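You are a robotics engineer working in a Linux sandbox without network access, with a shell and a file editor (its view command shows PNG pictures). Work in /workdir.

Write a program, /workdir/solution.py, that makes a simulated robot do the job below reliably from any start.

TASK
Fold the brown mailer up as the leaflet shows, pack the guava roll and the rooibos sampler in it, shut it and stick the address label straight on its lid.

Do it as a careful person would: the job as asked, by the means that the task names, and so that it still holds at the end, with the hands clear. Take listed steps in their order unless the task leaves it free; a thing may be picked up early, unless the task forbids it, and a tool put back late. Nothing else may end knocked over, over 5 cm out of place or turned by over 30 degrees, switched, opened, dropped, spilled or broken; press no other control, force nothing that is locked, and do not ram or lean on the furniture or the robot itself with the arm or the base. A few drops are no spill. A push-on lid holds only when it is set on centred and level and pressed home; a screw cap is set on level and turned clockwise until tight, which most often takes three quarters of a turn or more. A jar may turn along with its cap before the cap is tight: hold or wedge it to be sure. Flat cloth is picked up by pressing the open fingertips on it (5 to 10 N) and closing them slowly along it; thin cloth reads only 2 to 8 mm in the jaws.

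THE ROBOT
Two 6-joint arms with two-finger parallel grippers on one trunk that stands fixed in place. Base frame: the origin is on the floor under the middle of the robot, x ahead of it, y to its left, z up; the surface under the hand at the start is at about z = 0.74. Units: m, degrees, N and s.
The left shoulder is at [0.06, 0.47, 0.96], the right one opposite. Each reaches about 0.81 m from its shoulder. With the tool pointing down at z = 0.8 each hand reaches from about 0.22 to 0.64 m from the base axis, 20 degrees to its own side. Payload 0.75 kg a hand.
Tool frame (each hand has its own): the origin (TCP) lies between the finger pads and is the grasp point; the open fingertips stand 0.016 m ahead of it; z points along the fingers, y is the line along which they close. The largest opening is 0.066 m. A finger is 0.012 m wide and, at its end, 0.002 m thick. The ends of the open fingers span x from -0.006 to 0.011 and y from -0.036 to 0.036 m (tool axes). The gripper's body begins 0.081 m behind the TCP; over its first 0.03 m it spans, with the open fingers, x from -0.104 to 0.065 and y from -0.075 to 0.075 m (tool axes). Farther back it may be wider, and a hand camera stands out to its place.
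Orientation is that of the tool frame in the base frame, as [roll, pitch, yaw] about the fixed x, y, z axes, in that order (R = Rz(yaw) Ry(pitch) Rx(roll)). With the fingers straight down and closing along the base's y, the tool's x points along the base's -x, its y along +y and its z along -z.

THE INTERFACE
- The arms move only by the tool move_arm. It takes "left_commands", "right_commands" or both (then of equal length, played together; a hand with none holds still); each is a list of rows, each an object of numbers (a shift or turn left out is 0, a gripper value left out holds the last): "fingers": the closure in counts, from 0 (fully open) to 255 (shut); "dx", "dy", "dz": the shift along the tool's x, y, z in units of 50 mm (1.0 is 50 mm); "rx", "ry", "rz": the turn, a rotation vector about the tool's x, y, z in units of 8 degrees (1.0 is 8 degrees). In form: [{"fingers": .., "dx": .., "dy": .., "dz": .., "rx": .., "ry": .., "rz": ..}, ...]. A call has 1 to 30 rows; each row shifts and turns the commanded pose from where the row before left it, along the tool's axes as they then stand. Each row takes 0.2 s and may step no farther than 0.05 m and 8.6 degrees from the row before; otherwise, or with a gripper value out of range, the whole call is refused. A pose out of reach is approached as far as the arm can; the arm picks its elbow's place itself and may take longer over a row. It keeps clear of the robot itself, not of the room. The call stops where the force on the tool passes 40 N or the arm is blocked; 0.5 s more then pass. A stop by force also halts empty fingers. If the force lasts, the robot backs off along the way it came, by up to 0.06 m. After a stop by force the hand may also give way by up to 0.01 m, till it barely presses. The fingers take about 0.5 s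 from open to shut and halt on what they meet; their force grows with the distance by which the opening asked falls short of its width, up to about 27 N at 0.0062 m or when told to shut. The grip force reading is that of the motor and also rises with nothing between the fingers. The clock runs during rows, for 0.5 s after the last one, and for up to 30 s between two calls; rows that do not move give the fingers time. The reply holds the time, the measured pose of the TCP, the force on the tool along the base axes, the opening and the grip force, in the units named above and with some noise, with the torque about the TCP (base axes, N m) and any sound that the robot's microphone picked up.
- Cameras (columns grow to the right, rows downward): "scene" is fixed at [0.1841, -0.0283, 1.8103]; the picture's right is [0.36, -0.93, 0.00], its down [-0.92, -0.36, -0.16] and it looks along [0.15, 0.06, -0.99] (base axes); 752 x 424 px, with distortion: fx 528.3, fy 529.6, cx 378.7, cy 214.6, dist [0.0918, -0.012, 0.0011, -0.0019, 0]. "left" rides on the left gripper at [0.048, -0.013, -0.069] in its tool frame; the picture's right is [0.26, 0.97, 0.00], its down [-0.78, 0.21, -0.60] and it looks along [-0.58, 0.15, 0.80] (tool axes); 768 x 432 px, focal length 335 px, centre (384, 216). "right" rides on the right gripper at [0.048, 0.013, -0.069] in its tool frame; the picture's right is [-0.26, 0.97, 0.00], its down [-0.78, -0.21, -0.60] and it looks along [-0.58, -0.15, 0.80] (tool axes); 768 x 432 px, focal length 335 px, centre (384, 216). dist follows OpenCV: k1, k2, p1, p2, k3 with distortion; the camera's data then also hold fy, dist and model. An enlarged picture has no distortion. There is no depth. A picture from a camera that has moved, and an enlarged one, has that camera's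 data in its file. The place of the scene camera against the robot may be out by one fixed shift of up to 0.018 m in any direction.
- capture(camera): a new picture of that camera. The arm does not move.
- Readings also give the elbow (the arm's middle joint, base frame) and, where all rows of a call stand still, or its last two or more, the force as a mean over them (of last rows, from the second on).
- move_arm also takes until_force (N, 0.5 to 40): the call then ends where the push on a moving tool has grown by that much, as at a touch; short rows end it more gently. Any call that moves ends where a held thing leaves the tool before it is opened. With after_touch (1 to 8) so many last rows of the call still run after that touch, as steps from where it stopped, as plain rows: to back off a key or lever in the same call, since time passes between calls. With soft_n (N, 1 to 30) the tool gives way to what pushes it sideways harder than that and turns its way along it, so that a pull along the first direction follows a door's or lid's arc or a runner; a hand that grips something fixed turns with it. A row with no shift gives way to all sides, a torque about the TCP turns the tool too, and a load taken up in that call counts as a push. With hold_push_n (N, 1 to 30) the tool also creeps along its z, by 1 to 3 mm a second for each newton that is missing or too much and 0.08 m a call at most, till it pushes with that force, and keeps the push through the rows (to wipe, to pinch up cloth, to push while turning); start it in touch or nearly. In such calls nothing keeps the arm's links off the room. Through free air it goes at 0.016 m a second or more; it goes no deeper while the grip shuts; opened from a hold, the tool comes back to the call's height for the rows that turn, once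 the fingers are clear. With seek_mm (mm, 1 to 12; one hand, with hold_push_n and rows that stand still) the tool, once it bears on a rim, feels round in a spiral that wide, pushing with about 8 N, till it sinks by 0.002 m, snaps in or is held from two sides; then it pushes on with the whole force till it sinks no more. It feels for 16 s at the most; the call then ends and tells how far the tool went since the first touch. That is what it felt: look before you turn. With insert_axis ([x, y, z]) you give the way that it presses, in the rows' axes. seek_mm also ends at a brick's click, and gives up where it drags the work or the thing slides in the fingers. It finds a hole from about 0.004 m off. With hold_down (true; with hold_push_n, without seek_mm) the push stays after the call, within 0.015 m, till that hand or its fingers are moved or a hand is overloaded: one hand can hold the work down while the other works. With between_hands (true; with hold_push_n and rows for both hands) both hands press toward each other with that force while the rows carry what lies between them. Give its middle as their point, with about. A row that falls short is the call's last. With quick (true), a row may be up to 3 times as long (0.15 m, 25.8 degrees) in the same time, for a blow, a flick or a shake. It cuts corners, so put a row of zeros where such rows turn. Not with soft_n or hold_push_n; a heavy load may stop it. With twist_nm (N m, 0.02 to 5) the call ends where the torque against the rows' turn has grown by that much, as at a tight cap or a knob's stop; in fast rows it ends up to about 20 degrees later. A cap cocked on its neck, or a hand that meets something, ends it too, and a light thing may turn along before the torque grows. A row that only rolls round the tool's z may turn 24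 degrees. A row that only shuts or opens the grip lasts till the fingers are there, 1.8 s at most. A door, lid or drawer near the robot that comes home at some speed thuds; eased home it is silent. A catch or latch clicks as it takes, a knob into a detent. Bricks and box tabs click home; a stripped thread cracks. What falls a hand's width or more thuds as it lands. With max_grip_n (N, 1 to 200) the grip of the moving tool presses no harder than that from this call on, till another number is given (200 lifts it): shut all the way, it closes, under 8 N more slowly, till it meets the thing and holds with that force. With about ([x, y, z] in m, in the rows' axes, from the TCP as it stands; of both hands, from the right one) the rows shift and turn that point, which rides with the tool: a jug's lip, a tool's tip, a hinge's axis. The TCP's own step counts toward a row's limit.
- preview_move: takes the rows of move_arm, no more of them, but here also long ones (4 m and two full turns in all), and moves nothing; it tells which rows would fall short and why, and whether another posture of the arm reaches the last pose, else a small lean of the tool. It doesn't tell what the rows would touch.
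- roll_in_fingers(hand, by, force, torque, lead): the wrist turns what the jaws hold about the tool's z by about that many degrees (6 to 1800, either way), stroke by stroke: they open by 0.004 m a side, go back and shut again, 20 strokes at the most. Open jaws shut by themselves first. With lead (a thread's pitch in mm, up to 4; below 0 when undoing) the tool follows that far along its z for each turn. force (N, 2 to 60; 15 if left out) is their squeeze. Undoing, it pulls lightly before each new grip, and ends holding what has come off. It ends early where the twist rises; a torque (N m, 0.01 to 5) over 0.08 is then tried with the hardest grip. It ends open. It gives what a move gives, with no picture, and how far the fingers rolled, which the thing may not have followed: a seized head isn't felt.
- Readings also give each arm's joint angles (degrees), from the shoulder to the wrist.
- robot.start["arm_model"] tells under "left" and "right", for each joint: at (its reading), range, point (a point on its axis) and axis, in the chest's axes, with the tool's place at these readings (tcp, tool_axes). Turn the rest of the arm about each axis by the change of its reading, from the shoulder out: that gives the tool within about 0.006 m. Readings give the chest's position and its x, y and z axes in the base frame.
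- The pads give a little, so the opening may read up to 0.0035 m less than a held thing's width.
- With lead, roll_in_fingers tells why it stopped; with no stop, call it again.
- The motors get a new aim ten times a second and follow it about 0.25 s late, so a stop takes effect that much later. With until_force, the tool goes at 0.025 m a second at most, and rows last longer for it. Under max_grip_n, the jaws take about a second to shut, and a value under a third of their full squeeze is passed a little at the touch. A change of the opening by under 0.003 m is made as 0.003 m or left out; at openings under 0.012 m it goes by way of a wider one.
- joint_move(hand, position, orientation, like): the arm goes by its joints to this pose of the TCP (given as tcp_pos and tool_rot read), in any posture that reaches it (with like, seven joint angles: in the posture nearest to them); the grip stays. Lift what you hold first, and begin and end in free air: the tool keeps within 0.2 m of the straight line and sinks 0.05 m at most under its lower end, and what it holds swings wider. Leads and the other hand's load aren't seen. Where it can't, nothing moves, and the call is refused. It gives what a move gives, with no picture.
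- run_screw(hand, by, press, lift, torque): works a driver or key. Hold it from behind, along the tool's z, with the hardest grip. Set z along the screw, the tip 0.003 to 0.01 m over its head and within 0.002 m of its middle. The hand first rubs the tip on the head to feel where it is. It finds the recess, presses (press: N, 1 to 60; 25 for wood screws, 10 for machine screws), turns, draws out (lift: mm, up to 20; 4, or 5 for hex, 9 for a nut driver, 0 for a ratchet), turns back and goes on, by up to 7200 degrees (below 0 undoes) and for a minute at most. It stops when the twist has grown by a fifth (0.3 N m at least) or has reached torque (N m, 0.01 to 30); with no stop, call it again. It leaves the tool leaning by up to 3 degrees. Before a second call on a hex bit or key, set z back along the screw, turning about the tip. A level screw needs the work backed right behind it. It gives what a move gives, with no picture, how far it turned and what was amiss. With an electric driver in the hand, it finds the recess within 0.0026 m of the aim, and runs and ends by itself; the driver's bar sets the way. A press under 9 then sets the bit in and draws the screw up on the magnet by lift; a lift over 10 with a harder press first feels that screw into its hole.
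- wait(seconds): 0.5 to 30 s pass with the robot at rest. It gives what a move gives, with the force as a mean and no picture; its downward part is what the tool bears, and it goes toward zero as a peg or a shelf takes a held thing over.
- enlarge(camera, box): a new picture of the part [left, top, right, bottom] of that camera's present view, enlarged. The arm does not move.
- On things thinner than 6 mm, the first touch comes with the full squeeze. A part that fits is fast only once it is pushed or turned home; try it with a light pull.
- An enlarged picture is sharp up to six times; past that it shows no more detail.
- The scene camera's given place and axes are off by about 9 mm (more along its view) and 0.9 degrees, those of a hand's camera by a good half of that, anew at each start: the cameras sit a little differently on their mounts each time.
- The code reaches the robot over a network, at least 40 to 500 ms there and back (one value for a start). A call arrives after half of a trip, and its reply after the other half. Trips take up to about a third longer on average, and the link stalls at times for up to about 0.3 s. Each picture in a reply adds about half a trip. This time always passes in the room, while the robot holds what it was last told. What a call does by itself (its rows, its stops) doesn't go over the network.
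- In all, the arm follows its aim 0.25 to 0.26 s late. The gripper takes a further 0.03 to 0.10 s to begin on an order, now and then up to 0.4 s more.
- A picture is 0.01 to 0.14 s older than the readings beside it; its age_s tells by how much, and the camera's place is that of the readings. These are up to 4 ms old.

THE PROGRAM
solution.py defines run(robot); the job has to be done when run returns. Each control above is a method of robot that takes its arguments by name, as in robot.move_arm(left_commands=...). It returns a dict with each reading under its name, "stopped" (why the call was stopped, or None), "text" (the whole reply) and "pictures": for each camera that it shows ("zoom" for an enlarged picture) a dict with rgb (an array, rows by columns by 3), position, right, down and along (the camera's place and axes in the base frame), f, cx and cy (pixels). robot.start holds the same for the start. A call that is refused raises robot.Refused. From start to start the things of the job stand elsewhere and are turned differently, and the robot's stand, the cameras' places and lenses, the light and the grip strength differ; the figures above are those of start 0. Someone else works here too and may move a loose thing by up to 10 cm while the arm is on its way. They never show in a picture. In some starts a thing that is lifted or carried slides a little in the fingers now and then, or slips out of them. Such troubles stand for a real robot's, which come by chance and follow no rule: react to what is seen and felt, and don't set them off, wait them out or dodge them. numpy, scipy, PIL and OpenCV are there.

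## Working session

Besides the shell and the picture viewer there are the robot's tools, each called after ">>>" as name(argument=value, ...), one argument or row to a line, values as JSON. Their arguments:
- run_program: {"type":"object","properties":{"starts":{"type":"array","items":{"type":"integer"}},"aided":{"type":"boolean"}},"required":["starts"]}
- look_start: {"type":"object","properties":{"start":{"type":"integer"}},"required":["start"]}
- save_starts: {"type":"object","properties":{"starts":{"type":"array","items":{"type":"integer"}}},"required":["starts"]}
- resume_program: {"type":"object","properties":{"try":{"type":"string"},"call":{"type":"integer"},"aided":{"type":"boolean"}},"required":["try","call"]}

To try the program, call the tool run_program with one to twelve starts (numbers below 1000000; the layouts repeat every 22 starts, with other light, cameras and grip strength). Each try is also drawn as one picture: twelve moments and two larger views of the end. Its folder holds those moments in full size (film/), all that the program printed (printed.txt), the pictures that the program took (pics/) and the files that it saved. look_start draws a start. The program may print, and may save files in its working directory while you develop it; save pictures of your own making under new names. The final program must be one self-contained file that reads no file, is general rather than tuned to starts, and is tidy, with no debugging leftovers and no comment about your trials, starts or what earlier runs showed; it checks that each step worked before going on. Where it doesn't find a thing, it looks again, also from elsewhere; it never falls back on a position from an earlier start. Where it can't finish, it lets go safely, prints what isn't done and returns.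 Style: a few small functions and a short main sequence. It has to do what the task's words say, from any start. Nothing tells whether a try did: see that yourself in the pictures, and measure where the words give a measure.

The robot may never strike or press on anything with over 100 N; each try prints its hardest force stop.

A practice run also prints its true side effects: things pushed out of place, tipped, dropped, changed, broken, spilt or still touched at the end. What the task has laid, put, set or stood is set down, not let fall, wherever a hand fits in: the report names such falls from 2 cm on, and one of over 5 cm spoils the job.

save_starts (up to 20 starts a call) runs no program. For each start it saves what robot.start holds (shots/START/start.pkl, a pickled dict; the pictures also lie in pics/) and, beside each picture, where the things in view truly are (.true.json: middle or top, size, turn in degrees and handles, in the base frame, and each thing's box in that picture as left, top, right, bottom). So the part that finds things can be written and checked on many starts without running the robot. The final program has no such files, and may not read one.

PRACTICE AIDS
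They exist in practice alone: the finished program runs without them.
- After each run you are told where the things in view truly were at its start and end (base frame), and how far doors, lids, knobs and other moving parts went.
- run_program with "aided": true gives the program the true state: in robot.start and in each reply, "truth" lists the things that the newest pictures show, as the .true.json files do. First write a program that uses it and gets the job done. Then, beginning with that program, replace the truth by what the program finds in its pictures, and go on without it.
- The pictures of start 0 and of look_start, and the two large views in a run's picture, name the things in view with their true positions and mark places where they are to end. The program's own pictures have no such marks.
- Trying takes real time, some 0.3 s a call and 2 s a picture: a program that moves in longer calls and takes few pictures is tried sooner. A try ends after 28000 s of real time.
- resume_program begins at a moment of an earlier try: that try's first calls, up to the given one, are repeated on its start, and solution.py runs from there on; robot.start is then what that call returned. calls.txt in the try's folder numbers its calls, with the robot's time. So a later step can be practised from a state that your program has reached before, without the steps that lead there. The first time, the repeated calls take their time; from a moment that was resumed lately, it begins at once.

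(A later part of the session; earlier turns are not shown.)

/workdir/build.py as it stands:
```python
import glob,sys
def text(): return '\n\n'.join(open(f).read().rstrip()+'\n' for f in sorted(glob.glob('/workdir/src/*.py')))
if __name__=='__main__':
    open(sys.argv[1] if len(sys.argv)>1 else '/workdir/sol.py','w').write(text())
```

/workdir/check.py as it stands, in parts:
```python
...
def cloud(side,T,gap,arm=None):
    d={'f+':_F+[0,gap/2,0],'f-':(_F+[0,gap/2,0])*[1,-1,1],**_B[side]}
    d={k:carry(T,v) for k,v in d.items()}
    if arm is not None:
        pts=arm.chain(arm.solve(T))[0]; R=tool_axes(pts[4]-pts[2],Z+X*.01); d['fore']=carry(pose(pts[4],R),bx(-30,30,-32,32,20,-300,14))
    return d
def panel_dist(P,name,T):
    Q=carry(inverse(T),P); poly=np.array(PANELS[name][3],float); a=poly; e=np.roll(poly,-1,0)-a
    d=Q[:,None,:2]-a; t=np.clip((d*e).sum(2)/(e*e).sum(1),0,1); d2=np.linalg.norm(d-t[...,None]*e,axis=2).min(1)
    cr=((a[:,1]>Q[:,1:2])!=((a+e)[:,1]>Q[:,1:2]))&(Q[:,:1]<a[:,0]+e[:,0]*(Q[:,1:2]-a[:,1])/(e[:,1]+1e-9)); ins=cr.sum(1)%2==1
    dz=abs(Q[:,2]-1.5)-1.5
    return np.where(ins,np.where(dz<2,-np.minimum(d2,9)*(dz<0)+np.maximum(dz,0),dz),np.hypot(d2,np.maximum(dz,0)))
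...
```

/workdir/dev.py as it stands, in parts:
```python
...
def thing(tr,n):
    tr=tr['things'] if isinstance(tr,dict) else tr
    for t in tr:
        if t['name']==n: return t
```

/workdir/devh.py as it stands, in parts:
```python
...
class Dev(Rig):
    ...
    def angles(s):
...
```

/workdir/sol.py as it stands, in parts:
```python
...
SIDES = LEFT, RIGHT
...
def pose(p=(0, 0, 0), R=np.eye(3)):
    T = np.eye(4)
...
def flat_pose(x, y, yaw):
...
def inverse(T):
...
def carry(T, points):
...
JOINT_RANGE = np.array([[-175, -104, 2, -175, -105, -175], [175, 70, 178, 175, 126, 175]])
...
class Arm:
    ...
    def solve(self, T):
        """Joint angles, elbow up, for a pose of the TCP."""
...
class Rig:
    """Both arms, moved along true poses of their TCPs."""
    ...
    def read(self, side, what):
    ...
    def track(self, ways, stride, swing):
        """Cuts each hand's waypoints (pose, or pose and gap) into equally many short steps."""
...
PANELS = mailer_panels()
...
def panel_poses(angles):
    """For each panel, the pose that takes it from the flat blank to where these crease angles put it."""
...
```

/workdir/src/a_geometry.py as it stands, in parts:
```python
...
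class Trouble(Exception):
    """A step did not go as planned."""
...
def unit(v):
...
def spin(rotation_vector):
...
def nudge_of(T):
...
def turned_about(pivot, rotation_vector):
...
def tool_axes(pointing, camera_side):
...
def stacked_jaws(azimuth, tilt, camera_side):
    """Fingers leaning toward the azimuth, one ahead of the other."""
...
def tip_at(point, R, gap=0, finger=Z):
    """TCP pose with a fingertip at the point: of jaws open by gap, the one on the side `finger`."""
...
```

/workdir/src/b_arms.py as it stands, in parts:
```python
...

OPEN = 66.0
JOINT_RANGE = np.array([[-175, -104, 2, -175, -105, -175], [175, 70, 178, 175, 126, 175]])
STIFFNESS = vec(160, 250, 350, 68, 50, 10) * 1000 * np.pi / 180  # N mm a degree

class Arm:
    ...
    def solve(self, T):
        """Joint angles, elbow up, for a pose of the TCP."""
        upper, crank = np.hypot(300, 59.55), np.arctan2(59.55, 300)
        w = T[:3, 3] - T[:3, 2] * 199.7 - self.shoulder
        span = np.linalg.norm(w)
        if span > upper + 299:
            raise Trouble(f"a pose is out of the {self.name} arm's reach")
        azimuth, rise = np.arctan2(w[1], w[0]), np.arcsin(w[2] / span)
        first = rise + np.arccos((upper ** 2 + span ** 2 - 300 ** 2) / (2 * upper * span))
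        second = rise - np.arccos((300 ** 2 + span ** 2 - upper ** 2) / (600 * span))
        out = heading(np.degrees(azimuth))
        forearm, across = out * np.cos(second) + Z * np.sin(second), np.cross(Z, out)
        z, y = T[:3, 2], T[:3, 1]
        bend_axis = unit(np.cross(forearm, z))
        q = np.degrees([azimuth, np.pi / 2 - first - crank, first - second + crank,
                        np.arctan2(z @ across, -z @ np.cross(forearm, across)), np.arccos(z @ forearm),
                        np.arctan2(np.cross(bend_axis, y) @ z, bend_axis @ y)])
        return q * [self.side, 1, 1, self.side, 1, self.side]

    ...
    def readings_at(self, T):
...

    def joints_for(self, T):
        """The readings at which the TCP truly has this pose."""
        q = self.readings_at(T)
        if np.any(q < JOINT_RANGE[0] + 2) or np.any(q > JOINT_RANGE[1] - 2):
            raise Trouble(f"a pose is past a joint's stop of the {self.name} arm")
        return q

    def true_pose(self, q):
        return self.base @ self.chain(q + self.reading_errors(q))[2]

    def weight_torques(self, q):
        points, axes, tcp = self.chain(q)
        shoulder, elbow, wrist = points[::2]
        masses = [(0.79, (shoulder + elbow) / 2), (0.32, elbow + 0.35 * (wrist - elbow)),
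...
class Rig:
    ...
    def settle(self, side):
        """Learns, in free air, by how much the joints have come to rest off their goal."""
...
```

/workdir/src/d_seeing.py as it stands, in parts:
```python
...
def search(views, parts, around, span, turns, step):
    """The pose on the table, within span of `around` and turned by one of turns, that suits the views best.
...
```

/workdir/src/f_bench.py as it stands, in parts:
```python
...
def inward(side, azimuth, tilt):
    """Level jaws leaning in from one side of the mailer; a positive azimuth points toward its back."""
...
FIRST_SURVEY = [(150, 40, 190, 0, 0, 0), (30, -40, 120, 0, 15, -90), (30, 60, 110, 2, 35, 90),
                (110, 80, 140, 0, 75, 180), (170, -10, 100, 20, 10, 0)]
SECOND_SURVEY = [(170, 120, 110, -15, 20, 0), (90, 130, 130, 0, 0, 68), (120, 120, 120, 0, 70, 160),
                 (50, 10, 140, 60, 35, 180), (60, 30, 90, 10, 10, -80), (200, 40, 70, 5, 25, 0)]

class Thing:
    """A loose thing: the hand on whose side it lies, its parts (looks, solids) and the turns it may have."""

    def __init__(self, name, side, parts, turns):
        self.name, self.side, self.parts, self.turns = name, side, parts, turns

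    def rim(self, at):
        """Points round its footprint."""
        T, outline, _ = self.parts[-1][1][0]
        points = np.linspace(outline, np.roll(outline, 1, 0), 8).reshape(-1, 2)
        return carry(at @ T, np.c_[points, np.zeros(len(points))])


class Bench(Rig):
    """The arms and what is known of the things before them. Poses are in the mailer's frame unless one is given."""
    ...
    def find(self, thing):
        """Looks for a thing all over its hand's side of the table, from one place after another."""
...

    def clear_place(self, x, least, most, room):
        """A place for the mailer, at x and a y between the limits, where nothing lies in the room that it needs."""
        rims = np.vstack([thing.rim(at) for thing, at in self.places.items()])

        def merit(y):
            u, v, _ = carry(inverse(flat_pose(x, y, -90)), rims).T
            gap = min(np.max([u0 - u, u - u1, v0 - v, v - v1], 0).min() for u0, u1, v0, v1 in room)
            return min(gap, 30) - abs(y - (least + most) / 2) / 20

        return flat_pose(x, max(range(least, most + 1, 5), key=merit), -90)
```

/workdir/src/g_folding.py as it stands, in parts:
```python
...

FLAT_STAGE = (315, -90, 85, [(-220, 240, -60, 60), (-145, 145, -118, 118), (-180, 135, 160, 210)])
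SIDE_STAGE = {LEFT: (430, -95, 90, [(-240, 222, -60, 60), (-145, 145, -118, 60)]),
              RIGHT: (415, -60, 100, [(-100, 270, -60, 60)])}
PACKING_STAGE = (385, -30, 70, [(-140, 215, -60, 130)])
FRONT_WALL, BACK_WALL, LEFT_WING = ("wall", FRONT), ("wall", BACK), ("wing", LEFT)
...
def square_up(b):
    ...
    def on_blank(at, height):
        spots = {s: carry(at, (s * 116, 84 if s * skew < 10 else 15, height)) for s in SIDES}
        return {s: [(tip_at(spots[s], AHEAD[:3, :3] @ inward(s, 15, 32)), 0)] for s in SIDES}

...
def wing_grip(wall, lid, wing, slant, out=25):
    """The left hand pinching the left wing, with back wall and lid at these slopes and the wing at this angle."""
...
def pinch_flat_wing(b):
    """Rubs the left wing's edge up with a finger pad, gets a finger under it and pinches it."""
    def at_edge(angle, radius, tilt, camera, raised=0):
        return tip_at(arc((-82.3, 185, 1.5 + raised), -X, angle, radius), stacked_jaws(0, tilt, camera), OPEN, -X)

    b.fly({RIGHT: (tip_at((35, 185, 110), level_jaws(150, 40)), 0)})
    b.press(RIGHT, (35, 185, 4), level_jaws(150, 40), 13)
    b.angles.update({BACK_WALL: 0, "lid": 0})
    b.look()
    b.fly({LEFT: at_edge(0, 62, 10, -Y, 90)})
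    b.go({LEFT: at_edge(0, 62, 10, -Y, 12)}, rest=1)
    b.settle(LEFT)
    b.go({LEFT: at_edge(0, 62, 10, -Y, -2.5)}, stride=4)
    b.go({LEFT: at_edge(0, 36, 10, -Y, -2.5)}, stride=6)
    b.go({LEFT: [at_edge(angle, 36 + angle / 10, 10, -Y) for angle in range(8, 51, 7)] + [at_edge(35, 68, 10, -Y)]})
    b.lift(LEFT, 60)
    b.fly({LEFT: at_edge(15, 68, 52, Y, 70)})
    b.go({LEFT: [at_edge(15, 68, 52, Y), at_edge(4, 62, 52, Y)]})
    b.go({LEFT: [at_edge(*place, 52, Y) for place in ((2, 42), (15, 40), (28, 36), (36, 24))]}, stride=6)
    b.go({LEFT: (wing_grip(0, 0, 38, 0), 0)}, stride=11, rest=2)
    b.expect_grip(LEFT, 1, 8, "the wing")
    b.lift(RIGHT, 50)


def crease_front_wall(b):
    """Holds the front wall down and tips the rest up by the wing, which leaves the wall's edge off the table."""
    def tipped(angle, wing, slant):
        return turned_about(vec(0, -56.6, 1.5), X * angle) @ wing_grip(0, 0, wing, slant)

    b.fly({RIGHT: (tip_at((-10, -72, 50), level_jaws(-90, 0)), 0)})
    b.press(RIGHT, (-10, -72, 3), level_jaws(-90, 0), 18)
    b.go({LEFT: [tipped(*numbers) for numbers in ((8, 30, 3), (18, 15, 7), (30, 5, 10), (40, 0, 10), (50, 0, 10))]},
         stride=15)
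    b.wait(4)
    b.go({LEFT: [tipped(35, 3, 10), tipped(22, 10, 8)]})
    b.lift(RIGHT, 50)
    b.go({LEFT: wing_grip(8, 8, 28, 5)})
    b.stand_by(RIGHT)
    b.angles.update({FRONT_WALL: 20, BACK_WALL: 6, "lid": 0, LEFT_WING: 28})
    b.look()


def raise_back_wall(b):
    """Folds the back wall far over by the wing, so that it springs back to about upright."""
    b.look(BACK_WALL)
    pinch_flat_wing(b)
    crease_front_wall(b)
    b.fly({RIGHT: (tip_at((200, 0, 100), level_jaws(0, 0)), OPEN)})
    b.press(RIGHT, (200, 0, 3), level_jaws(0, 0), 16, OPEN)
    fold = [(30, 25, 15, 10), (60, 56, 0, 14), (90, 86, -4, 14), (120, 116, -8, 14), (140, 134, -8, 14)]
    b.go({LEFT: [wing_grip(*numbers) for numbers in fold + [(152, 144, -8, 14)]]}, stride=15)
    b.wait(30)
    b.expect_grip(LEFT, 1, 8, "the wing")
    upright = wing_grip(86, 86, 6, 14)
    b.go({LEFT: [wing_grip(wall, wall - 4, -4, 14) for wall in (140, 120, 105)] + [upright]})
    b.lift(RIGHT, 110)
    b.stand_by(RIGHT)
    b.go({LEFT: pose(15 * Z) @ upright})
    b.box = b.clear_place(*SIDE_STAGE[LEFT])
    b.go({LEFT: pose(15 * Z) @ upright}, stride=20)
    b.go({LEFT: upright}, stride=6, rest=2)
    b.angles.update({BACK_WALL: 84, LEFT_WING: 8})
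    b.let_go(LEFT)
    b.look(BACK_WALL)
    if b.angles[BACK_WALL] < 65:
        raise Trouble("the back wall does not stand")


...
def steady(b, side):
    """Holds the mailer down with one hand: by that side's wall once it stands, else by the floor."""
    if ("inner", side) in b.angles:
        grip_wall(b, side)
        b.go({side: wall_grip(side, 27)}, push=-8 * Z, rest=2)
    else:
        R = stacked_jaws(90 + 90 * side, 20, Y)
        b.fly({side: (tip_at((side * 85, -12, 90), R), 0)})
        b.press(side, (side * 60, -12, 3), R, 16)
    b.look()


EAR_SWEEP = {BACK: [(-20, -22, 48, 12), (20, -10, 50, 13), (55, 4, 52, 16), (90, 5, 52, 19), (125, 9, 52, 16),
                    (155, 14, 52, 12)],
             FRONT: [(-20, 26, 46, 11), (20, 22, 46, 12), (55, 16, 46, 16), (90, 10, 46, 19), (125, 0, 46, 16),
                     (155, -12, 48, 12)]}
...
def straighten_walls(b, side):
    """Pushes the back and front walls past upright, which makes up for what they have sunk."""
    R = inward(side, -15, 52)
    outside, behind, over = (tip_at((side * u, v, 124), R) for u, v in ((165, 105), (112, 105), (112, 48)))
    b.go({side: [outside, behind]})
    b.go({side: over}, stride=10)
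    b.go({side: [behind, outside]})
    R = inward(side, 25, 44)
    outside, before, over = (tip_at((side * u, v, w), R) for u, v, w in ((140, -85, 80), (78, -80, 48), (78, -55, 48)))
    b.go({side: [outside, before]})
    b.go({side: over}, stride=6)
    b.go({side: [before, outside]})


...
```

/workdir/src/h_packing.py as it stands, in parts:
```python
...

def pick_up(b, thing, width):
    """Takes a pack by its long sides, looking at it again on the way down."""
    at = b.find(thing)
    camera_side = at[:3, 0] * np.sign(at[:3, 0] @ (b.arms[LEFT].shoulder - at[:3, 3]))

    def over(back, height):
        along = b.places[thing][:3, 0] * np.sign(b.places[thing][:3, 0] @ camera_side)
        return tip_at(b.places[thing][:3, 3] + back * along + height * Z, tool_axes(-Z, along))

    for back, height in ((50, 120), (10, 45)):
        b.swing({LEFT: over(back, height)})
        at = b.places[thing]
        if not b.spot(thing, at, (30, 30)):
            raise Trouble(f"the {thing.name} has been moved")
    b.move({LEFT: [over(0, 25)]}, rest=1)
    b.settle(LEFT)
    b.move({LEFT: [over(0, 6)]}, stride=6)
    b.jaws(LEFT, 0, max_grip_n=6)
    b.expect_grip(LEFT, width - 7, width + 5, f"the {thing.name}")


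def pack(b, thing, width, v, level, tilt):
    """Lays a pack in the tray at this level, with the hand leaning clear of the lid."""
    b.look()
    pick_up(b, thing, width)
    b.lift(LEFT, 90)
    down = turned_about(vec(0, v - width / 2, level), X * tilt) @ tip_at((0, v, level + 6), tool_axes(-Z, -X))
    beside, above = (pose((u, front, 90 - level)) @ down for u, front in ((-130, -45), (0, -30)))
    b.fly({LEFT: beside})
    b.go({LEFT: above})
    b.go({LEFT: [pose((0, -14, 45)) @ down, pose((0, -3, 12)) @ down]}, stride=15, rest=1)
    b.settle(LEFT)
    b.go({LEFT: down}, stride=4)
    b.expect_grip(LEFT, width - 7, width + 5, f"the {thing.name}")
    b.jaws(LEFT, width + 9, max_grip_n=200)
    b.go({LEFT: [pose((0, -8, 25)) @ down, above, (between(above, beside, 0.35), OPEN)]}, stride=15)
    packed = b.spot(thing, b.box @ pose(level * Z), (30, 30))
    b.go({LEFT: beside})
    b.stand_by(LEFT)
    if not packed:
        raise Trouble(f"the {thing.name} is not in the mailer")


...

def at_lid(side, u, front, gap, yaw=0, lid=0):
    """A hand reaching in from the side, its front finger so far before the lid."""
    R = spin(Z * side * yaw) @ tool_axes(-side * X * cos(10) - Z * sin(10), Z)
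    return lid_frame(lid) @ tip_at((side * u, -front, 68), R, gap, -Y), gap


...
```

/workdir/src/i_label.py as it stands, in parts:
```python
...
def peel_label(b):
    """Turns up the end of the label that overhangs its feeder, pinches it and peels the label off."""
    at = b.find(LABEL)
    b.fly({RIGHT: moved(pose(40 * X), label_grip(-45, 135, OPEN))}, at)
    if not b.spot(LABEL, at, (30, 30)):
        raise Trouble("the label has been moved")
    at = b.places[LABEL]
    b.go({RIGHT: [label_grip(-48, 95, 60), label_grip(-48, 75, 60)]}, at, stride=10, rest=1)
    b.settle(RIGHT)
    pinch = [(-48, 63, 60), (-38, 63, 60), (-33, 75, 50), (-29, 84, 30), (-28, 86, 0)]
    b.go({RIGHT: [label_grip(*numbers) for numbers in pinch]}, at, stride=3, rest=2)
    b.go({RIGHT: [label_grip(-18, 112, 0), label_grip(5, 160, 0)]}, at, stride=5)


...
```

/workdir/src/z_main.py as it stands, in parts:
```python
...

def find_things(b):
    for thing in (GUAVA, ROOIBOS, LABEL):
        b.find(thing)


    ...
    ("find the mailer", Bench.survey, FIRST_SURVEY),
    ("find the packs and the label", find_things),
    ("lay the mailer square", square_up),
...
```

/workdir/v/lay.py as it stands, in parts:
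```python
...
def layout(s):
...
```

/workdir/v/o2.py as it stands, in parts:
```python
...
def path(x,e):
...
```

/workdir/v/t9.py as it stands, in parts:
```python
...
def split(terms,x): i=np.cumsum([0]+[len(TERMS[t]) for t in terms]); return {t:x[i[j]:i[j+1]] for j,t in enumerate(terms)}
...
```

```bash
cd /workdir
cat > dry2.py <<'E'
"""dry run of the integrated program on a perfect robot; clearances by source line, worst over layouts"""
import sys,pickle,os,traceback
sys.path[:0]=['/workdir','/workdir/v']
import build; open('/workdir/sol.py','w').write(build.text())
import sol; from sol import *
import check; from lay import layout
from scipy.spatial import cKDTree
SRC=open('/workdir/sol.py').read().split('\n'); REP={}
def site():
    fs=[f for f in traceback.extract_stack() if f.filename.endswith('sol.py') and f.name not in('go','fly','move','swing','attempt','lift','<lambda>')]
    return '>'.join(f'{f.name}:{f.lineno}' for f in fs[-2:]),any(f.name=='swing' for f in traceback.extract_stack())
def note(at,what,val,L):
    r=REP.setdefault(at,{}).setdefault(what,{}); r[L]=min(val,r.get(L,1e9))
class Fake:
    class Refused(Exception): pass
    def __init__(s,L): s.start=pickle.load(open(f'/workdir/shots/{L}/start.pkl','rb'))
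    def move_arm(s,**k): return s.start
    wait=move_arm
def sdist(P,T,h):
    Q=carry(inverse(T),P); Q[:,:2]=abs(Q[:,:2]); Q-=h; return (np.linalg.norm(np.maximum(Q,0),axis=1)+np.minimum(Q.max(1),0)).min()
class Dry(Bench):
    def __init__(s,L):
        super().__init__(Fake(L)); s.L=L; tr=layout(L); s.T={n:flat_pose(*np.array(t['centre'][:2])*1000,t['yaw']) for n,t in tr.items() if 'centre' in t and 'yaw' in t}; s.dragged=False; s.ys=[]; s.gone=set()
    def where(s,k): return s.arms[k].goal if s.arms[k].goal is not None else Rig.where(s,k)
    def opening(s,k): return s.arms[k].gap
    def expect_grip(s,*a): pass
    def hand_view(s,k): pass
    def scene_view(s,*a): pass
    def calibrate(s,*a): pass
    def look(s,*names,**k):
        for n in names: s.angles.setdefault(n,43 if n[0]=='outer' else 0)
    def clear_place(s,*a): s.dragged=True; T=Bench.clear_place(s,*a); s.ys.append(int(T[1,3])); s.want=T; return T
    def spot_blank(s): return None,s.want if s.dragged else s.T['brown mailer']
    def spot(s,thing,*a): s.places[thing]=s.T[thing.name]; return True
    def swing(s,ends):
        try: Rig.swing(s,ends)
        except Trouble as e:
            for k,end in ends.items():
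                T,g=end if isinstance(end,tuple) else (end,s.arms[k].gap); s.feasible(site()[0],k,T); s.arms[k].goal,s.arms[k].gap=T,g
            if 'swing' in str(e): note(site()[0],'FLIP',0,s.L)
    def feasible(s,at,k,T):
        a=s.arms[k]; d=np.linalg.norm(T[:3,3]-T[:3,2]*199.7-a.shoulder); n='LR'[k>0]
        if d>590: note(at,n+'.reach',605-d,s.L)
        if d<604.5:
            q=a.solve(T); m=np.minimum(q-JOINT_RANGE[0],JOINT_RANGE[1]-q)
            if m.min()<12: note(at,f'{n}.q{m.argmin()}',m.min(),s.L)
            if q[4]<15: note(at,f'{n}.sing',q[4],s.L)
        return d<604.5
    def move(s,ways,**kw):
        tr=s.track(ways,25,10); n=len(next(iter(tr.values()))); at,sw=site()
        for i in sorted({*range(n-1,0,-max(1,n//7))}):
            H={k:tr[k][i] if k in tr else (s.arms[k].goal,s.arms[k].gap) for k in s.arms}; C={}
            for k,(T,g) in H.items():
                ok=s.feasible(at,k,T) if k in tr else np.linalg.norm(T[:3,3]-T[:3,2]*199.7-s.arms[k].shoulder)<604
                C[k]={p:P[::3] for p,P in check.cloud(k,T,g,s.arms[k] if ok else None).items()}
            PP=panel_poses(s.angles); O={'feeder':(s.T['address label']@pose(42*Y),(60,59,75)),'label':(s.T['address label'],(30,41,76)),'guava':(s.T['guava roll'],(63,20,17)),'rooibos':(s.T['rooibos sampler'],(48,23,18))}
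            for k in tr:
                nm='LR'[k>0]
                for p,P in C[k].items():
                    fin=p in('f+','f-'); p='f' if fin else p
                    if not fin and P[:,2].min()<10: note(at,f'{nm}.{p}/table',P[:,2].min(),s.L)
                    d=sdist(P,pose((-10,0,0)),(200,900,93))
                    if d<15: note(at,f'{nm}.{p}/plate',d,s.L)
                    if P[:,0].max()>640: note(at,f'{nm}/far',660-P[:,0].max(),s.L)
                    if P[:,2].min()<95:
                        for o,(T,h) in O.items():
                            if o in s.gone or (fin and o in s.target): continue
                            d=sdist(P,T,h)
                            if d<10: note(at,f'{nm}.{p}/{o}',d,s.L)
                    if sw or 'let_go' in at or 'pick' in at:
                        for name in PANELS:
                            if abs(PP[name]-np.eye(4)).max()<.01 or np.linalg.norm(P.mean(0)-carry(s.box@PP[name],[*np.mean(PANELS[name][3],0),0]))>260: continue
                            d=check.panel_dist(P,name,s.box@PP[name]).min()
                            if d<14: note(at,f'{nm}.{p}/{check.nm(name)}',d,s.L)
            A,B=(np.vstack(list(C[k].values()))[::2] for k in SIDES); d=cKDTree(A).query(B,distance_upper_bound=30)[0].min()
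            if d<20: note(at,'hands',d,s.L)
        try: Rig.move(s,ways,**kw)
        except Trouble as e:
            if 'swing' in str(e): note(at,'FLIP',0,s.L)
            for k in tr: s.arms[k].goal,s.arms[k].gap=tr[k][-1]
sol.sight_camera=lambda *a,**k:(np.eye(4),)
def one(L):
    REP.clear(); b=Dry(L); lo,hi=map(int,os.environ.get('ST','0-99').split('-'))
    for i,(what,f,*a) in enumerate(STEPS):
        b.target=[o for o in('guava','rooibos','label') if o in what and 'find' not in what]; keep=set(REP)
        if i>hi: break
        try: f(b,*a)
        except Trouble as e: note(what,str(e),0,L)
        b.gone|=set(b.target)
        if i<lo: REP.clear()
    return b.ys,dict(REP)
if __name__=='__main__':
    from multiprocessing import Pool
    Ls=[int(x) for x in sys.argv[1:]] or list(range(22)); R=Pool(2).map(one,Ls); ALL={}
    print(*[f'{L}:{r[0]}' for L,r in zip(Ls,R)] if os.environ.get('YS') else '')
    for _,r in R:
        for at in r:
            for w in r[at]: ALL.setdefault(at,{}).setdefault(w,{}).update(r[at][w])
    for at in sorted(ALL,key=lambda a:int(a.split(':')[1].split('>')[0]) if ':' in a else 0):
        print(at,*[f"{w}={min(v.values()):.0f}@{min(v,key=v.get)}"+(f'x{len(v)}' if len(v)>1 else '') for w,v in ALL[at].items()])
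E
time YS=1 OMP_NUM_THREADS=1 python dry2.py
```

```text
0:[-5, 10, 25, 50] 1:[-75, -95, 5, -30] 2:[-60, -10, 20, 15] 3:[-5, -40, 20, 20] 4:[-5, 50, 100, 50] 5:[-70, -95, 20, -10] 6:[-5, -5, 20, 20] 7:[-20, -30, 20, 20] 8:[-65, -80, 20, 20] 9:[-5, -5, 20, 20] 10:[40, 20, 70, 20] 11:[-65, -40, 10, -30] 12:[-90, 20, 20] 13:[-40, -95, 20, 0] 14:[-90, -5, -30] 15:[-35, -70, 20, 20] 16:[-5, -5, 30, 20] 17:[-80, -80, 20, -25] 18:[-70, -85, 20, -5] 19:[-5, -5, 45, 20] 20:[-5, -5, 25, 20] 21:[15, -10, 30, 20]
pack the guava roll a pose is out of the left arm's reach=0@11
raise the back wall a pose is out of the left arm's reach=0@12x2
shut the lid the lid does not stay shut=0@12x2
let_go:720>stand_by:710 L.reach=13@13x3 L.q1=12@13x3 R.reach=14@4 R.q1=12@4
survey:754 R.d405/label=-21@4x5 R.d405/feeder=-22@4x7 L.reach=15@12x2
square_up:856 R.cam/feeder=1@11x2 L.sing=15@19
square_up:857 R.cam/feeder=1@11x2 L.sing=14@19
square_up:858 R.cam/feeder=1@11x2 L.sing=14@19
square_up:860 L.sing=13@8x13 R.rail/feeder=3@4 R.sing=13@10x2 R.cam/feeder=-5@11
square_up:862 L.sing=13@8x13 R.rail/feeder=3@4 R.sing=13@10
square_up:863 L.sing=13@8x13 R.rail/feeder=3@4 R.sing=13@10
raise_back_wall:924>pinch_flat_wing:892 L.q1=-4@1x17 L.reach=-11@17x7
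raise_back_wall:924>pinch_flat_wing:888 L/far=15@1x3 L.reach=-7@12x9 L.q1=6@1x5
raise_back_wall:924>pinch_flat_wing:889 L.reach=-4@12x8 L.q1=1@17x8
raise_back_wall:924>pinch_flat_wing:891 L.reach=7@17x4 L.q1=-0@17x9
raise_back_wall:924>pinch_flat_wing:893 L.reach=-19@17x9 L.q1=-3@2x10
raise_back_wall:924>pinch_flat_wing:894 L.reach=-5@17x7 L.q1=3@1x6
raise_back_wall:924>pinch_flat_wing:895 L.q5=6@17x9 L.reach=7@8x4 L.q1=9@8x4
raise_back_wall:924>pinch_flat_wing:896 L.q5=9@17x7 L.rail/guava=10@18x5 L.rail/rooibos=9@3 L.f/guava=5@11x2
raise_back_wall:924>pinch_flat_wing:897 L.rail/guava=7@13x3 L.q5=8@17x7 L.f/guava=8@11
raise_back_wall:924>pinch_flat_wing:898 L.rail/guava=-5@11x5 L.rail/rooibos=9@3 L.q5=11@17
raise_back_wall:925>crease_front_wall:915 L.rail/table=5@18x20 L.rail/guava=-8@11x6 L.rail/rooibos=1@3
raise_back_wall:925>crease_front_wall:910 L.rail/guava=1@13x4
raise_back_wall:929 L.rail/plate=6@19x20 L.rail/guava=2@11x5 L.rail/rooibos=7@3 L.d405/rooibos=10@18
raise_back_wall:933 L.rail/plate=10@19x20
raise_back_wall:941>let_go:715 L.f/wingL=-9@0x20
raise_back_wall:941>let_go:719 L.f/wingL=-7@2x20
raise_front_wall:955 hands=6@12x2 R.rail/plate=2@12x2 R.f/plate=3@14x2
raise_front_wall:956 R.rail/plate=-43@14x22 R.q1=10@4 R.f/plate=-31@14x2 R.cam/plate=-20@14x2 R.d405/plate=10@14x2 R.body/plate=7@14x2
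raise_front_wall:957 R.q1=9@4 R.f/plate=-28@14x2 R.rail/plate=-47@14x2 R.cam/plate=-18@14x2 R.d405/plate=7@14x2 R.body/plate=4@14x2
raise_front_wall:958 hands=13@13x22 R.q1=-2@4x3 R.reach=6@4 R.f/plate=-14@14x2 R.rail/plate=-29@14x2 R.cam/plate=-5@14x2
raise_front_wall:960 hands=12@13x22 R.reach=9@4 R.q1=1@4x2 R.rail/plate=-2@12x2
shift:984>grip_wall:974 L.reach=9@13x3 L.q1=10@1x3
shift:984>grip_wall:975 L.reach=12@13x3 L.q1=7@1x6
shift:985 L.q1=7@13x6
shift:989>let_go:715 L.f/earLf=-9@0x22 L.f/outerL=-9@0x22 L.f/topL=-3@0x22 L.f/innerL=-9@0x22
shift:989>let_go:719 L.f/earLf=-6@3x22 L.f/outerL=-9@0x22 L.f/topL=-3@0x22 L.f/innerL=-9@0x22
steady:1003>press:698 R.q5=6@12x9
steady:1003>press:699 R.q5=4@12x9 R.d405/plate=11@14x2
steady:1003>press:700 R.q5=4@12x9 R.d405/plate=10@14x2
roll_side:1084>let_go:715 L.f/earLf=12@9x22 L.f/earLb=12@15x20 L.f/topL=11@18x22 L.f/innerL=11@9x22 L.f/outerL=10@18x22 L.cam/wingL=10@9x20 R.f/earRf=12@1x22 R.f/outerR=10@16x22 R.f/topR=11@7x22 R.f/earRb=12@5x20 R.f/innerR=11@5x22 R.cam/wingR=13@21x20 L.reach=10@5x3 L.q1=1@1x7 R.reach=14@4 R.q1=4@4x2
roll_side:1084>let_go:719 L.f/earLf=12@9x22 L.f/earLb=13@15x20 L.f/topL=11@21x22 L.f/innerL=11@9x22 L.f/outerL=10@18x22 L.cam/wingL=10@10x20 R.f/outerR=10@7x22 R.f/topR=11@16x22 R.f/earRf=12@15x22 R.f/earRb=13@1x20 R.f/innerR=11@5x22 L.reach=5@13x4 L.q1=4@13x7 R.reach=10@4 R.q1=5@4
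fold_side:1088>steady:1002 R.q5=10@13x4
fold_side:1089>fold_ears:1023 L.q1=-0@5x19 L.q5=-1@12x15 R.cam/label=-8@0 R.cam/feeder=-9@0 R.q1=3@4x19 R.rail/feeder=4@0 R.body/feeder=8@0 R.q5=7@14x22 L.sing=13@13x6 L.cam/rooibos=5@2 R.sing=13@4 L.f/guava=10@11 L.cam/plate=-24@12x2 L.f/plate=-5@12x2 L.rail/plate=-33@12x2 L.body/plate=-13@12x2 L.wrist/plate=5@12x2 L.cam/guava=4@17
fold_side:1089>fold_ears:1025 R.rail/feeder=5@0 R.cam/label=-3@0 R.body/feeder=5@0 L.q1=8@5x7 L.cam/guava=6@1x3 L.cam/rooibos=6@2x2 R.q1=10@4 L.q5=-5@12x2 L.f/plate=12@12x2 L.rail/plate=-32@12x2 L.cam/plate=-6@12x2 L.body/plate=-5@12x2 L.wrist/plate=6@12x2 R.q5=12@14
fold_side:1090>straighten_walls:1040 R.sing=5@4x20 L.sing=6@13x14 L.cam/plate=-19@12x2 L.q5=7@12x2 L.f/plate=-6@12x2 L.rail/plate=7@12x2 FLIP=0@12x2
fold_side:1090>straighten_walls:1041 R.sing=6@4x20 L.sing=7@13x14 L.q5=8@12x2 L.rail/plate=7@12x2 L.cam/plate=0@12x2
fold_side:1090>straighten_walls:1042 R.sing=5@4x20 L.sing=6@13x14 L.f/plate=-6@12x2 L.rail/plate=7@12x2 L.cam/plate=-19@12x2 L.q5=7@12x2
fold_side:1090>straighten_walls:1035 L.q1=5@5x7 L.reach=9@5x4 R.q1=10@4
fold_side:1090>straighten_walls:1036 L.q1=12@1x3
fold_side:1090>straighten_walls:1037 L.q1=5@5x7 L.reach=9@5x4 R.q1=10@4
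fold_side:1093>raise_side:1057 L.sing=12@13x7 R.sing=13@4
fold_side:1096>roll_side:1078 L.q1=-1@5x7 L.reach=5@5x4 R.q1=2@4x2 R.reach=10@4
fold_side:1096>roll_side:1079 L.reach=10@1x3 L.q1=2@1x7 R.reach=14@4 R.q1=4@4x2
fold_side:1096>roll_side:1080 L.reach=10@5x3 L.q1=1@1x7 R.reach=14@4 R.q1=4@4x2
fold_side:1096>roll_side:1081 L.reach=10@5x3 L.q1=1@1x7 R.reach=14@4 R.q1=4@4x2
fold_side:1096>roll_side:1082 L.reach=10@5x3 L.q1=1@1x7 R.reach=14@4 R.q1=4@4x2
fold_side:1096>roll_side:1075 L.q5=9@4
fold_side:1097>let_go:715 L.f/earLf=-9@0x22 L.f/outerL=-9@0x22 L.f/topL=-3@21x22 L.f/innerL=-9@0x22 R.q5=4@12x9 R.d405/plate=10@14x2
fold_side:1097>let_go:719 L.f/earLf=-7@8x22 L.f/outerL=-9@0x22 L.f/topL=-3@2x22 L.f/innerL=-9@0x22 R.q5=7@5x9
pack:1133>pick_up:1119 L.f/plate=-6@19x4 L.d405/wingL=12@13x2 L/far=3@11 L.q1=5@11 L.reach=8@11
pack:1133>pick_up:1123 L.f/plate=-8@19x4 L.cam/plate=10@19x2 L.d405/wingL=1@13x2 L.reach=-1@11 L/far=-6@11x3 L.q1=9@17x2
pack:1133>pick_up:1125 L.f/plate=-15@4x4 L.rail/plate=0@19x5 L.cam/plate=-9@0x2 L.d405/wingL=-6@13x2 L.q1=7@17x2 L/far=18@18x2
pack:1134 L.cam/plate=13@19x2 L.q1=9@17x2 L/far=18@18x2
pack:1137 L.d405/flap=-9@17x5 L.f/wingL=-9@17x3
pack:1141 L.q1=11@1x2
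fold_lid_edges:1194 R.d405/feeder=-38@4x5 R.d405/label=-30@0x3
fold_lid_edges:1195>pinch_wing_flat:1185 R.d405/feeder=-35@4x5 R.d405/label=-24@0x2
fold_lid_edges:1195>pinch_wing_flat:1186 R.d405/feeder=-32@4x5 R.d405/label=-8@0x2
fold_lid_edges:1203 R.d405/feeder=-47@10x6 R.d405/label=-29@4x3 R.body/feeder=6@10 R.body/label=9@10
fold_lid_edges:1206>stand_by:710 R.d405/feeder=-22@10x5 R.d405/label=-20@4x2
shut_lid:1217 R.reach=10@0x2 R.q1=10@0x2
shut_lid:1222 R.sing=11@17x22
stick_label:1268>peel_label:1253 R.f/feeder=7@0x22 R.q2=8@1 R.f/plate=-12@1x4
stick_label:1268>peel_label:1250 R.f/plate=-7@1x3 R.q2=10@1
stick_label:1268>peel_label:1254 R.q2=11@1
stick_label:1271 R.q1=12@0x2
stick_label:1275 R.rail/plate=-0@21x22
stick_label:1276 R.rail/plate=6@16x22
stick_label:1277>stand_by:710 hands=16@0x22
stick_label:1279>let_go:715 L.f/lid=-9@0x20 L.f/flap=6@0x20
stick_label:1279>let_go:719 L.f/lid=11@0x7
real	2m9.516s
user	3m59.154s
sys	0m0.489s
```

```bash
cd /workdir; cat > ed.py <<'E'
import glob
def rep(a,b,n=1):
    hit=[f for f in glob.glob('/workdir/src/*.py') if a in open(f).read()]
    assert len(hit)==1,(len(hit),a)
    t=open(hit[0]).read(); assert n==0 or t.count(a)==n,(t.count(a),a); open(hit[0],'w').write(t.replace(a,b))
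def redef(name,new):
    """replaces a top-level function or a method by new text"""
    import re
    for f in glob.glob('/workdir/src/*.py'):
        t=open(f).read(); m=re.search(r'^( *)def '+name+r'\(.*\n(?:(?:\1 +.*)?\n)*',t,re.M)
        if m:
            tail=m[0][len(m[0].rstrip('\n')):]; open(f,'w').write(t[:m.start()]+(new.strip('\n')+tail if new else '')+t[m.end():]); return
    raise KeyError(name)
E
python - <<'E'
from ed import *
redef('joints_for','''
    def joints_for(self, T):
        """The readings at which the TCP truly has this pose; at arm's length the hand leans back to get there."""
        tip = carry(T, TIP)
        axis = unit(np.cross(self.shoulder + 200 * Z - tip, T[:3, 2]))
        for lean in np.arange(0, 25, 0.2):
            q = self.readings_at(turned_about(tip, axis * lean) @ T)
            if q[1] < 67 and q[2] > 29:
                break
        if np.any(q < JOINT_RANGE[0]) or np.any(q > JOINT_RANGE[1]):
            raise Trouble(f"a pose is out of the {self.name} arm's reach")
        return q
''')
rep("np.array([[-175, -104, 2, -175, -105, -175], [175, 70, 178, 175, 126, 175]])","np.array([[-173, -102, 20, -173, -103, -173], [173, 68, 176, 173, 124, 173]])")
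rep('''        span = np.linalg.norm(w)
        if span > upper + 299:
            raise Trouble(f"a pose is out of the {self.name} arm's reach")
''','''        span = min(np.linalg.norm(w), upper + 299.9)
''')
rep("(110, 80, 140, 0, 75, 180)","(110, 80, 175, 0, 72, 180)"); rep("(120, 120, 120, 0, 70, 160)","(110, 120, 170, 0, 68, 170)")
rep('''FLAT_STAGE = (315, -90, 85, [(-220, 240, -60, 60), (-145, 145, -118, 118), (-180, 135, 160, 210)])
SIDE_STAGE = {LEFT: (430, -95, 90, [(-240, 222, -60, 60), (-145, 145, -118, 60)]),
              RIGHT: (415, -60, 100, [(-100, 270, -60, 60)])}
PACKING_STAGE = (385, -30, 70, [(-140, 215, -60, 130)])''','''FLAT_STAGE = (320, -60, 70, [(-220, 235, -60, 60), (-145, 145, -118, 118), (-200, 135, 160, 210)])
SIDE_STAGE = {LEFT: (418, -60, 70, [(-250, 222, -60, 80), (-145, 145, -118, 60)]),
              RIGHT: (395, -40, 110, [(-100, 275, -80, 100)])}
PACKING_STAGE = (395, -35, 70, [(-140, 215, -60, 130), (-185, 255, 20, 90)])''')
rep("inward(s, 15, 32)","inward(s, 10, 16)")
rep("10, -Y","18, -Y",0)
rep("(28, 36), (36, 24))]","(28, 36), (40, 26))]"); rep("wing_grip(0, 0, 38, 0)","wing_grip(0, 0, 45, 0)")
rep("((8, 30, 3), (18, 15, 7), (30, 5, 10)","((8, 36, 3), (18, 20, 7), (30, 5, 10)")
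rep("tipped(22, 10, 8)","tipped(22, 20, 8)"); rep("wing_grip(8, 8, 28, 5)","wing_grip(12, 12, 38, 5)"); rep('BACK_WALL: 6, "lid": 0, LEFT_WING: 28','BACK_WALL: 10, "lid": 0, LEFT_WING: 38'); rep("(30, 25, 15, 10), (60, 56, 0, 14)","(30, 27, 27, 10), (60, 56, 6, 14)")
rep("R = stacked_jaws(90 + 90 * side, 20, Y)","R = stacked_jaws(90 + 78 * side, 14, Y)")
rep('''[(-20, -22, 48, 12), (20, -10, 50, 13)''','''[(-20, -12, 48, 12), (20, -7, 50, 13)''')
rep("[(-20, 26, 46, 11), (20, 22, 46, 12), (55, 16, 46, 16), (90, 10, 46, 19)","[(-20, 12, 44, 11), (20, 12, 44, 12), (55, 12, 46, 16), (90, 8, 46, 19)")
rep("R = inward(side, 25, 44)","R = inward(side, 8, 24)")
rep('''def at_lid(side, u, front, gap, yaw=0, lid=0):''','''def at_lid(side, u, front, gap, yaw=0, lid=0):''')
rep('''    R = spin(Z * side * yaw) @ tool_axes(-side * X * cos(10) - Z * sin(10), Z)
''','''    dip = np.interp(u, (45, 70, 150), (10, 30, 40))
    R = spin(Z * side * yaw) @ tool_axes(-side * X * cos(dip) - Z * sin(dip), Z)
''')
redef('clear_place','''
    def clear_place(self, x, least, most, room):
        """A place for the mailer, at x and a y between the limits, where nothing lies in the room that it needs."""
        rims = np.vstack([thing.rim(at) for thing, at in self.places.items()])

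        def merit(y):
            return min(clearance(rims, flat_pose(x, y, -90), room), 20) - abs(y - (least + most) / 2) / 20

        return flat_pose(x, max(range(least, most + 1, 5), key=merit), -90)

    def shove(self, side, point, way, lean):
        """Pushes with shut fingers at a point (in the world) by the vector `way`, the hand leaning ahead of them."""
        ahead, across = unit(way), np.cross(Z, way)
        R = tool_axes(-Z * cos(lean) - ahead * sin(lean), across * (across @ (self.arms[side].shoulder - point)))
        behind, after = (tip_at(point - ahead * gap, R) for gap in (10 + lean / 3, 5 + lean / 5))
        self.swing({side: (pose(110 * Z) @ behind, 0)})
        self.move({side: [pose(20 * Z) @ behind]}, stride=15, rest=1)
        self.settle(side)
        self.move({side: [behind, pose(way) @ after]}, stride=4, rest=1)
        self.move({side: [pose(way - 10 * ahead) @ after, pose(way - 10 * ahead + 110 * Z) @ after]})
''')
rep('''class Thing:''','''def clearance(points, at, room):
    """How far the points stay out of some rectangles (u, u, v, v) round a mailer at that pose."""
    u, v, _ = carry(inverse(at), points).T
    return min(np.max([u0 - u, u - u1, v0 - v, v - v1], 0).min() for u0, u1, v0, v1 in room)


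class Thing:''')
redef('find_things','''
def make_room(b):
    """Finds the loose things, and pushes a pack aside where it lies in the way of the folding."""
    b.find(LABEL)
    for thing in (GUAVA, ROOIBOS):
        rim = thing.rim(b.find(thing))
        free = [aside for aside in range(0, 300, 5)
                if all(clearance(rim + aside * Y, flat_pose(x, y, -90), room) > 3
                       for x, y, _, room in (FLAT_STAGE, SIDE_STAGE[LEFT]))]
        if free and free[0] > 0:
            shove_pack(b, thing, (free[0] + 15) * Y)
''')
rep('("find the packs and the label", find_things)','("find the other things and make room", make_room)')
rep('''def pick_up(b, thing, width):
    """Takes a pack by its long sides, looking at it again on the way down."""
    at = b.find(thing)
''','''def shove_pack(b, thing, way):
    at, half = b.places[thing], thing.rim(np.eye(4)).max(0)[:2]
    radius = 1 / np.max(np.abs(unit(way) @ at[:3, :2]) / half)
    b.shove(LEFT, at[:3, 3] - unit(way) * (radius + 4) + 9 * Z, way, 25)
    return b.find(thing)


def pick_up(b, thing, width):
    """Takes a pack by its long sides, looking at it again on the way down."""
    at = b.find(thing)
    if at[0, 3] < BODY_FRONT + 75:
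        way = unit(X + at[:3, 1] * at[0, 1] * 3)
        at = shove_pack(b, thing, way / way[0] * (BODY_FRONT + 92 - at[0, 3]))
''')
rep("OPEN = 66.0\n","OPEN = 66.0\nBODY_FRONT = 190  # x of the edge of the plate that the arms stand on\n")
rep('''    at = b.find(LABEL)
    b.fly({RIGHT: moved''','''    at = b.find(LABEL)
    lacking = BODY_FRONT + 45 - carry(at, -41 * Y)[0]
    if lacking > 8:
        b.shove(RIGHT, carry(at, (-46, -17, 58)), at[:3, 1] * min(lacking + 12, 48), 0)
        at = b.find(LABEL)
    b.fly({RIGHT: moved''')
t=open('dry2.py').read()
t=t.replace('''        a=s.arms[k]; d=np.linalg.norm(T[:3,3]-T[:3,2]*199.7-a.shoulder); n='LR'[k>0]
        if d>590: note(at,n+'.reach',605-d,s.L)
        if d<604.5:
            q=a.solve(T); m=np.minimum(q-JOINT_RANGE[0],JOINT_RANGE[1]-q)
            if m.min()<12: note(at,f'{n}.q{m.argmin()}',m.min(),s.L)
            if q[4]<15: note(at,f'{n}.sing',q[4],s.L)
        return d<604.5
''','''        a=s.arms[k]; n='LR'[k>0]
        try: q=a.joints_for(T)
        except Trouble: q=a.solve(T); note(at,n+'.FAIL',0,s.L)
        l=np.linalg.norm(nudge_of(inverse(T)@a.true_pose(q))[3:]); m=np.minimum(q-JOINT_RANGE[0],JOINT_RANGE[1]-q); m[1:3]+=8
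        if l>.1: note(at,n+'.lean',-l,s.L)
        if m.min()<8: note(at,f'{n}.q{m.argmin()}',m.min(),s.L)
        if q[4]<14: note(at,f'{n}.sing',q[4],s.L)
        return True
    def shove(s,side,point,way,lean):
        n=min(('guava roll','rooibos sampler','address label'),key=lambda n:np.linalg.norm(s.T[n][:2,3]-point[:2])); t=s.target; s.target=['feeder' if side>0 else n.split()[0]]
        Bench.shove(s,side,point,way,lean); s.T[n]=pose(way*(.7 if side>0 else 1))@s.T[n]; s.ys.append(f'{n[0]}{np.linalg.norm(way):.0f}'); s.target=t
''').replace("if sw or 'let_go' in at or 'pick' in at:","if sw or 'pick' in at or 'pack' in at or 'shove' in at:")
open('dry2.py','w').write(t)
rep('''    b.fly({LEFT: beside})
''','''    b.move({LEFT: [tip_at(carry(b.box, (-250, -20, 96)), b.arms[LEFT].goal[:3, :3])]})
    b.fly({LEFT: beside})
''')
E
time YS=1 OMP_NUM_THREADS=1 python dry2.py
```

```text
0:[5, 5, 35, 40, 'r52'] 1:['g70', -15, -60, 35, 0, 'a47'] 2:[-55, -10, 35, 15] 3:[5, -40, 35, 15] 4:[5, 45, 100, 70, 'g42'] 5:['g50', -60, -60, 35, 5] 6:[5, 5, 35, 15, 'a21'] 7:[-10, -30, 35, 15] 8:['g20', -55, -60, 35, 5] 9:[5, 5, 35, 15] 10:[25, 10, 65, 40, 'r41'] 11:['g65', -40, -60, 35, -5] 12:['g75', 'r40', -60, -50, 35, -5] 13:['g40', -10, -60, 35, 5, 'a38'] 14:['g80', 'r70', -30, -60, 35, 0] 15:[-25, -60, 35, -5] 16:[5, 5, 35, 15] 17:['g20', -50, -60, 35, -20] 18:['g45', -60, -60, 35, 5] 19:[5, 5, 40, 20, 'r47'] 20:[5, 5, 35, 15] 21:[5, -10, 40, 15]
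raise_back_wall:943>pinch_flat_wing:915 L.rail/guava=10@11x6 L.rail/rooibos=9@3
raise_back_wall:943>pinch_flat_wing:916 L.rail/guava=7@12x4
raise_back_wall:943>pinch_flat_wing:914 L.q5=6@12x6
raise_back_wall:943>pinch_flat_wing:917 L.q5=2@12x8
raise_back_wall:948 L.rail/plate=11@10x22 L.d405/rooibos=8@18
raise_back_wall:952 L.d405/rooibos=9@18
raise_front_wall:975 R.rail/plate=-1@10x22 R.d405/plate=13@17x22
raise_front_wall:977 hands=13@20x22 R.lean=-0@4
raise_front_wall:979 hands=12@20x22
fold_side:1108>fold_ears:1042 R.cam/label=2@0 L.cam/rooibos=9@2 L.cam/guava=4@12
fold_side:1108>fold_ears:1044 L.cam/rooibos=9@2
fold_side:1115>roll_side:1094 R.f/feeder=7@10
shove_pack:1131>shove:844 L.f/plate=2@19x4 L.cam/plate=9@0x2 L/far=-12@11x6
shove_pack:1131>shove:846 L.f/plate=2@19x4 L.rail/plate=11@19x4 L.cam/plate=-3@19x2 L/far=-12@11x6
shove_pack:1131>shove:843 L/far=-12@11x6
shove_pack:1131>shove:847 L/far=-12@11x6
shove_pack:1132>find:824 L/far=7@11
pack:1162>pick_up:1154 L.rail/plate=14@7x3 L/far=-6@11x3
pack:1162>pick_up:1148 L/far=3@11
pack:1162>pick_up:1152 L/far=-6@11x3
pack:1163 L/far=-6@11x3
pack:1166 L/far=17@11
pack:1174 L.f/wallf=4@2x22
fold_lid_edges:1234 R.d405/feeder=3@10x3 R.d405/label=9@10
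shut_lid:1248 R.lean=-5@4
shut_lid:1253 R.sing=12@17x19
peel_label:1279>shove:846 R.f/plate=13@1 R.f/label=6@13x3
peel_label:1279>shove:847 R.f/label=6@13x3
stick_label:1303>peel_label:1288 R.f/feeder=7@0x22 R.f/plate=8@1x4
stick_label:1310 R.rail/plate=10@10x22
stick_label:1311 R.rail/plate=11@10x22
stick_label:1312>stand_by:720 hands=14@4x22
real	2m34.160s
user	4m38.278s
sys	0m0.595s
```

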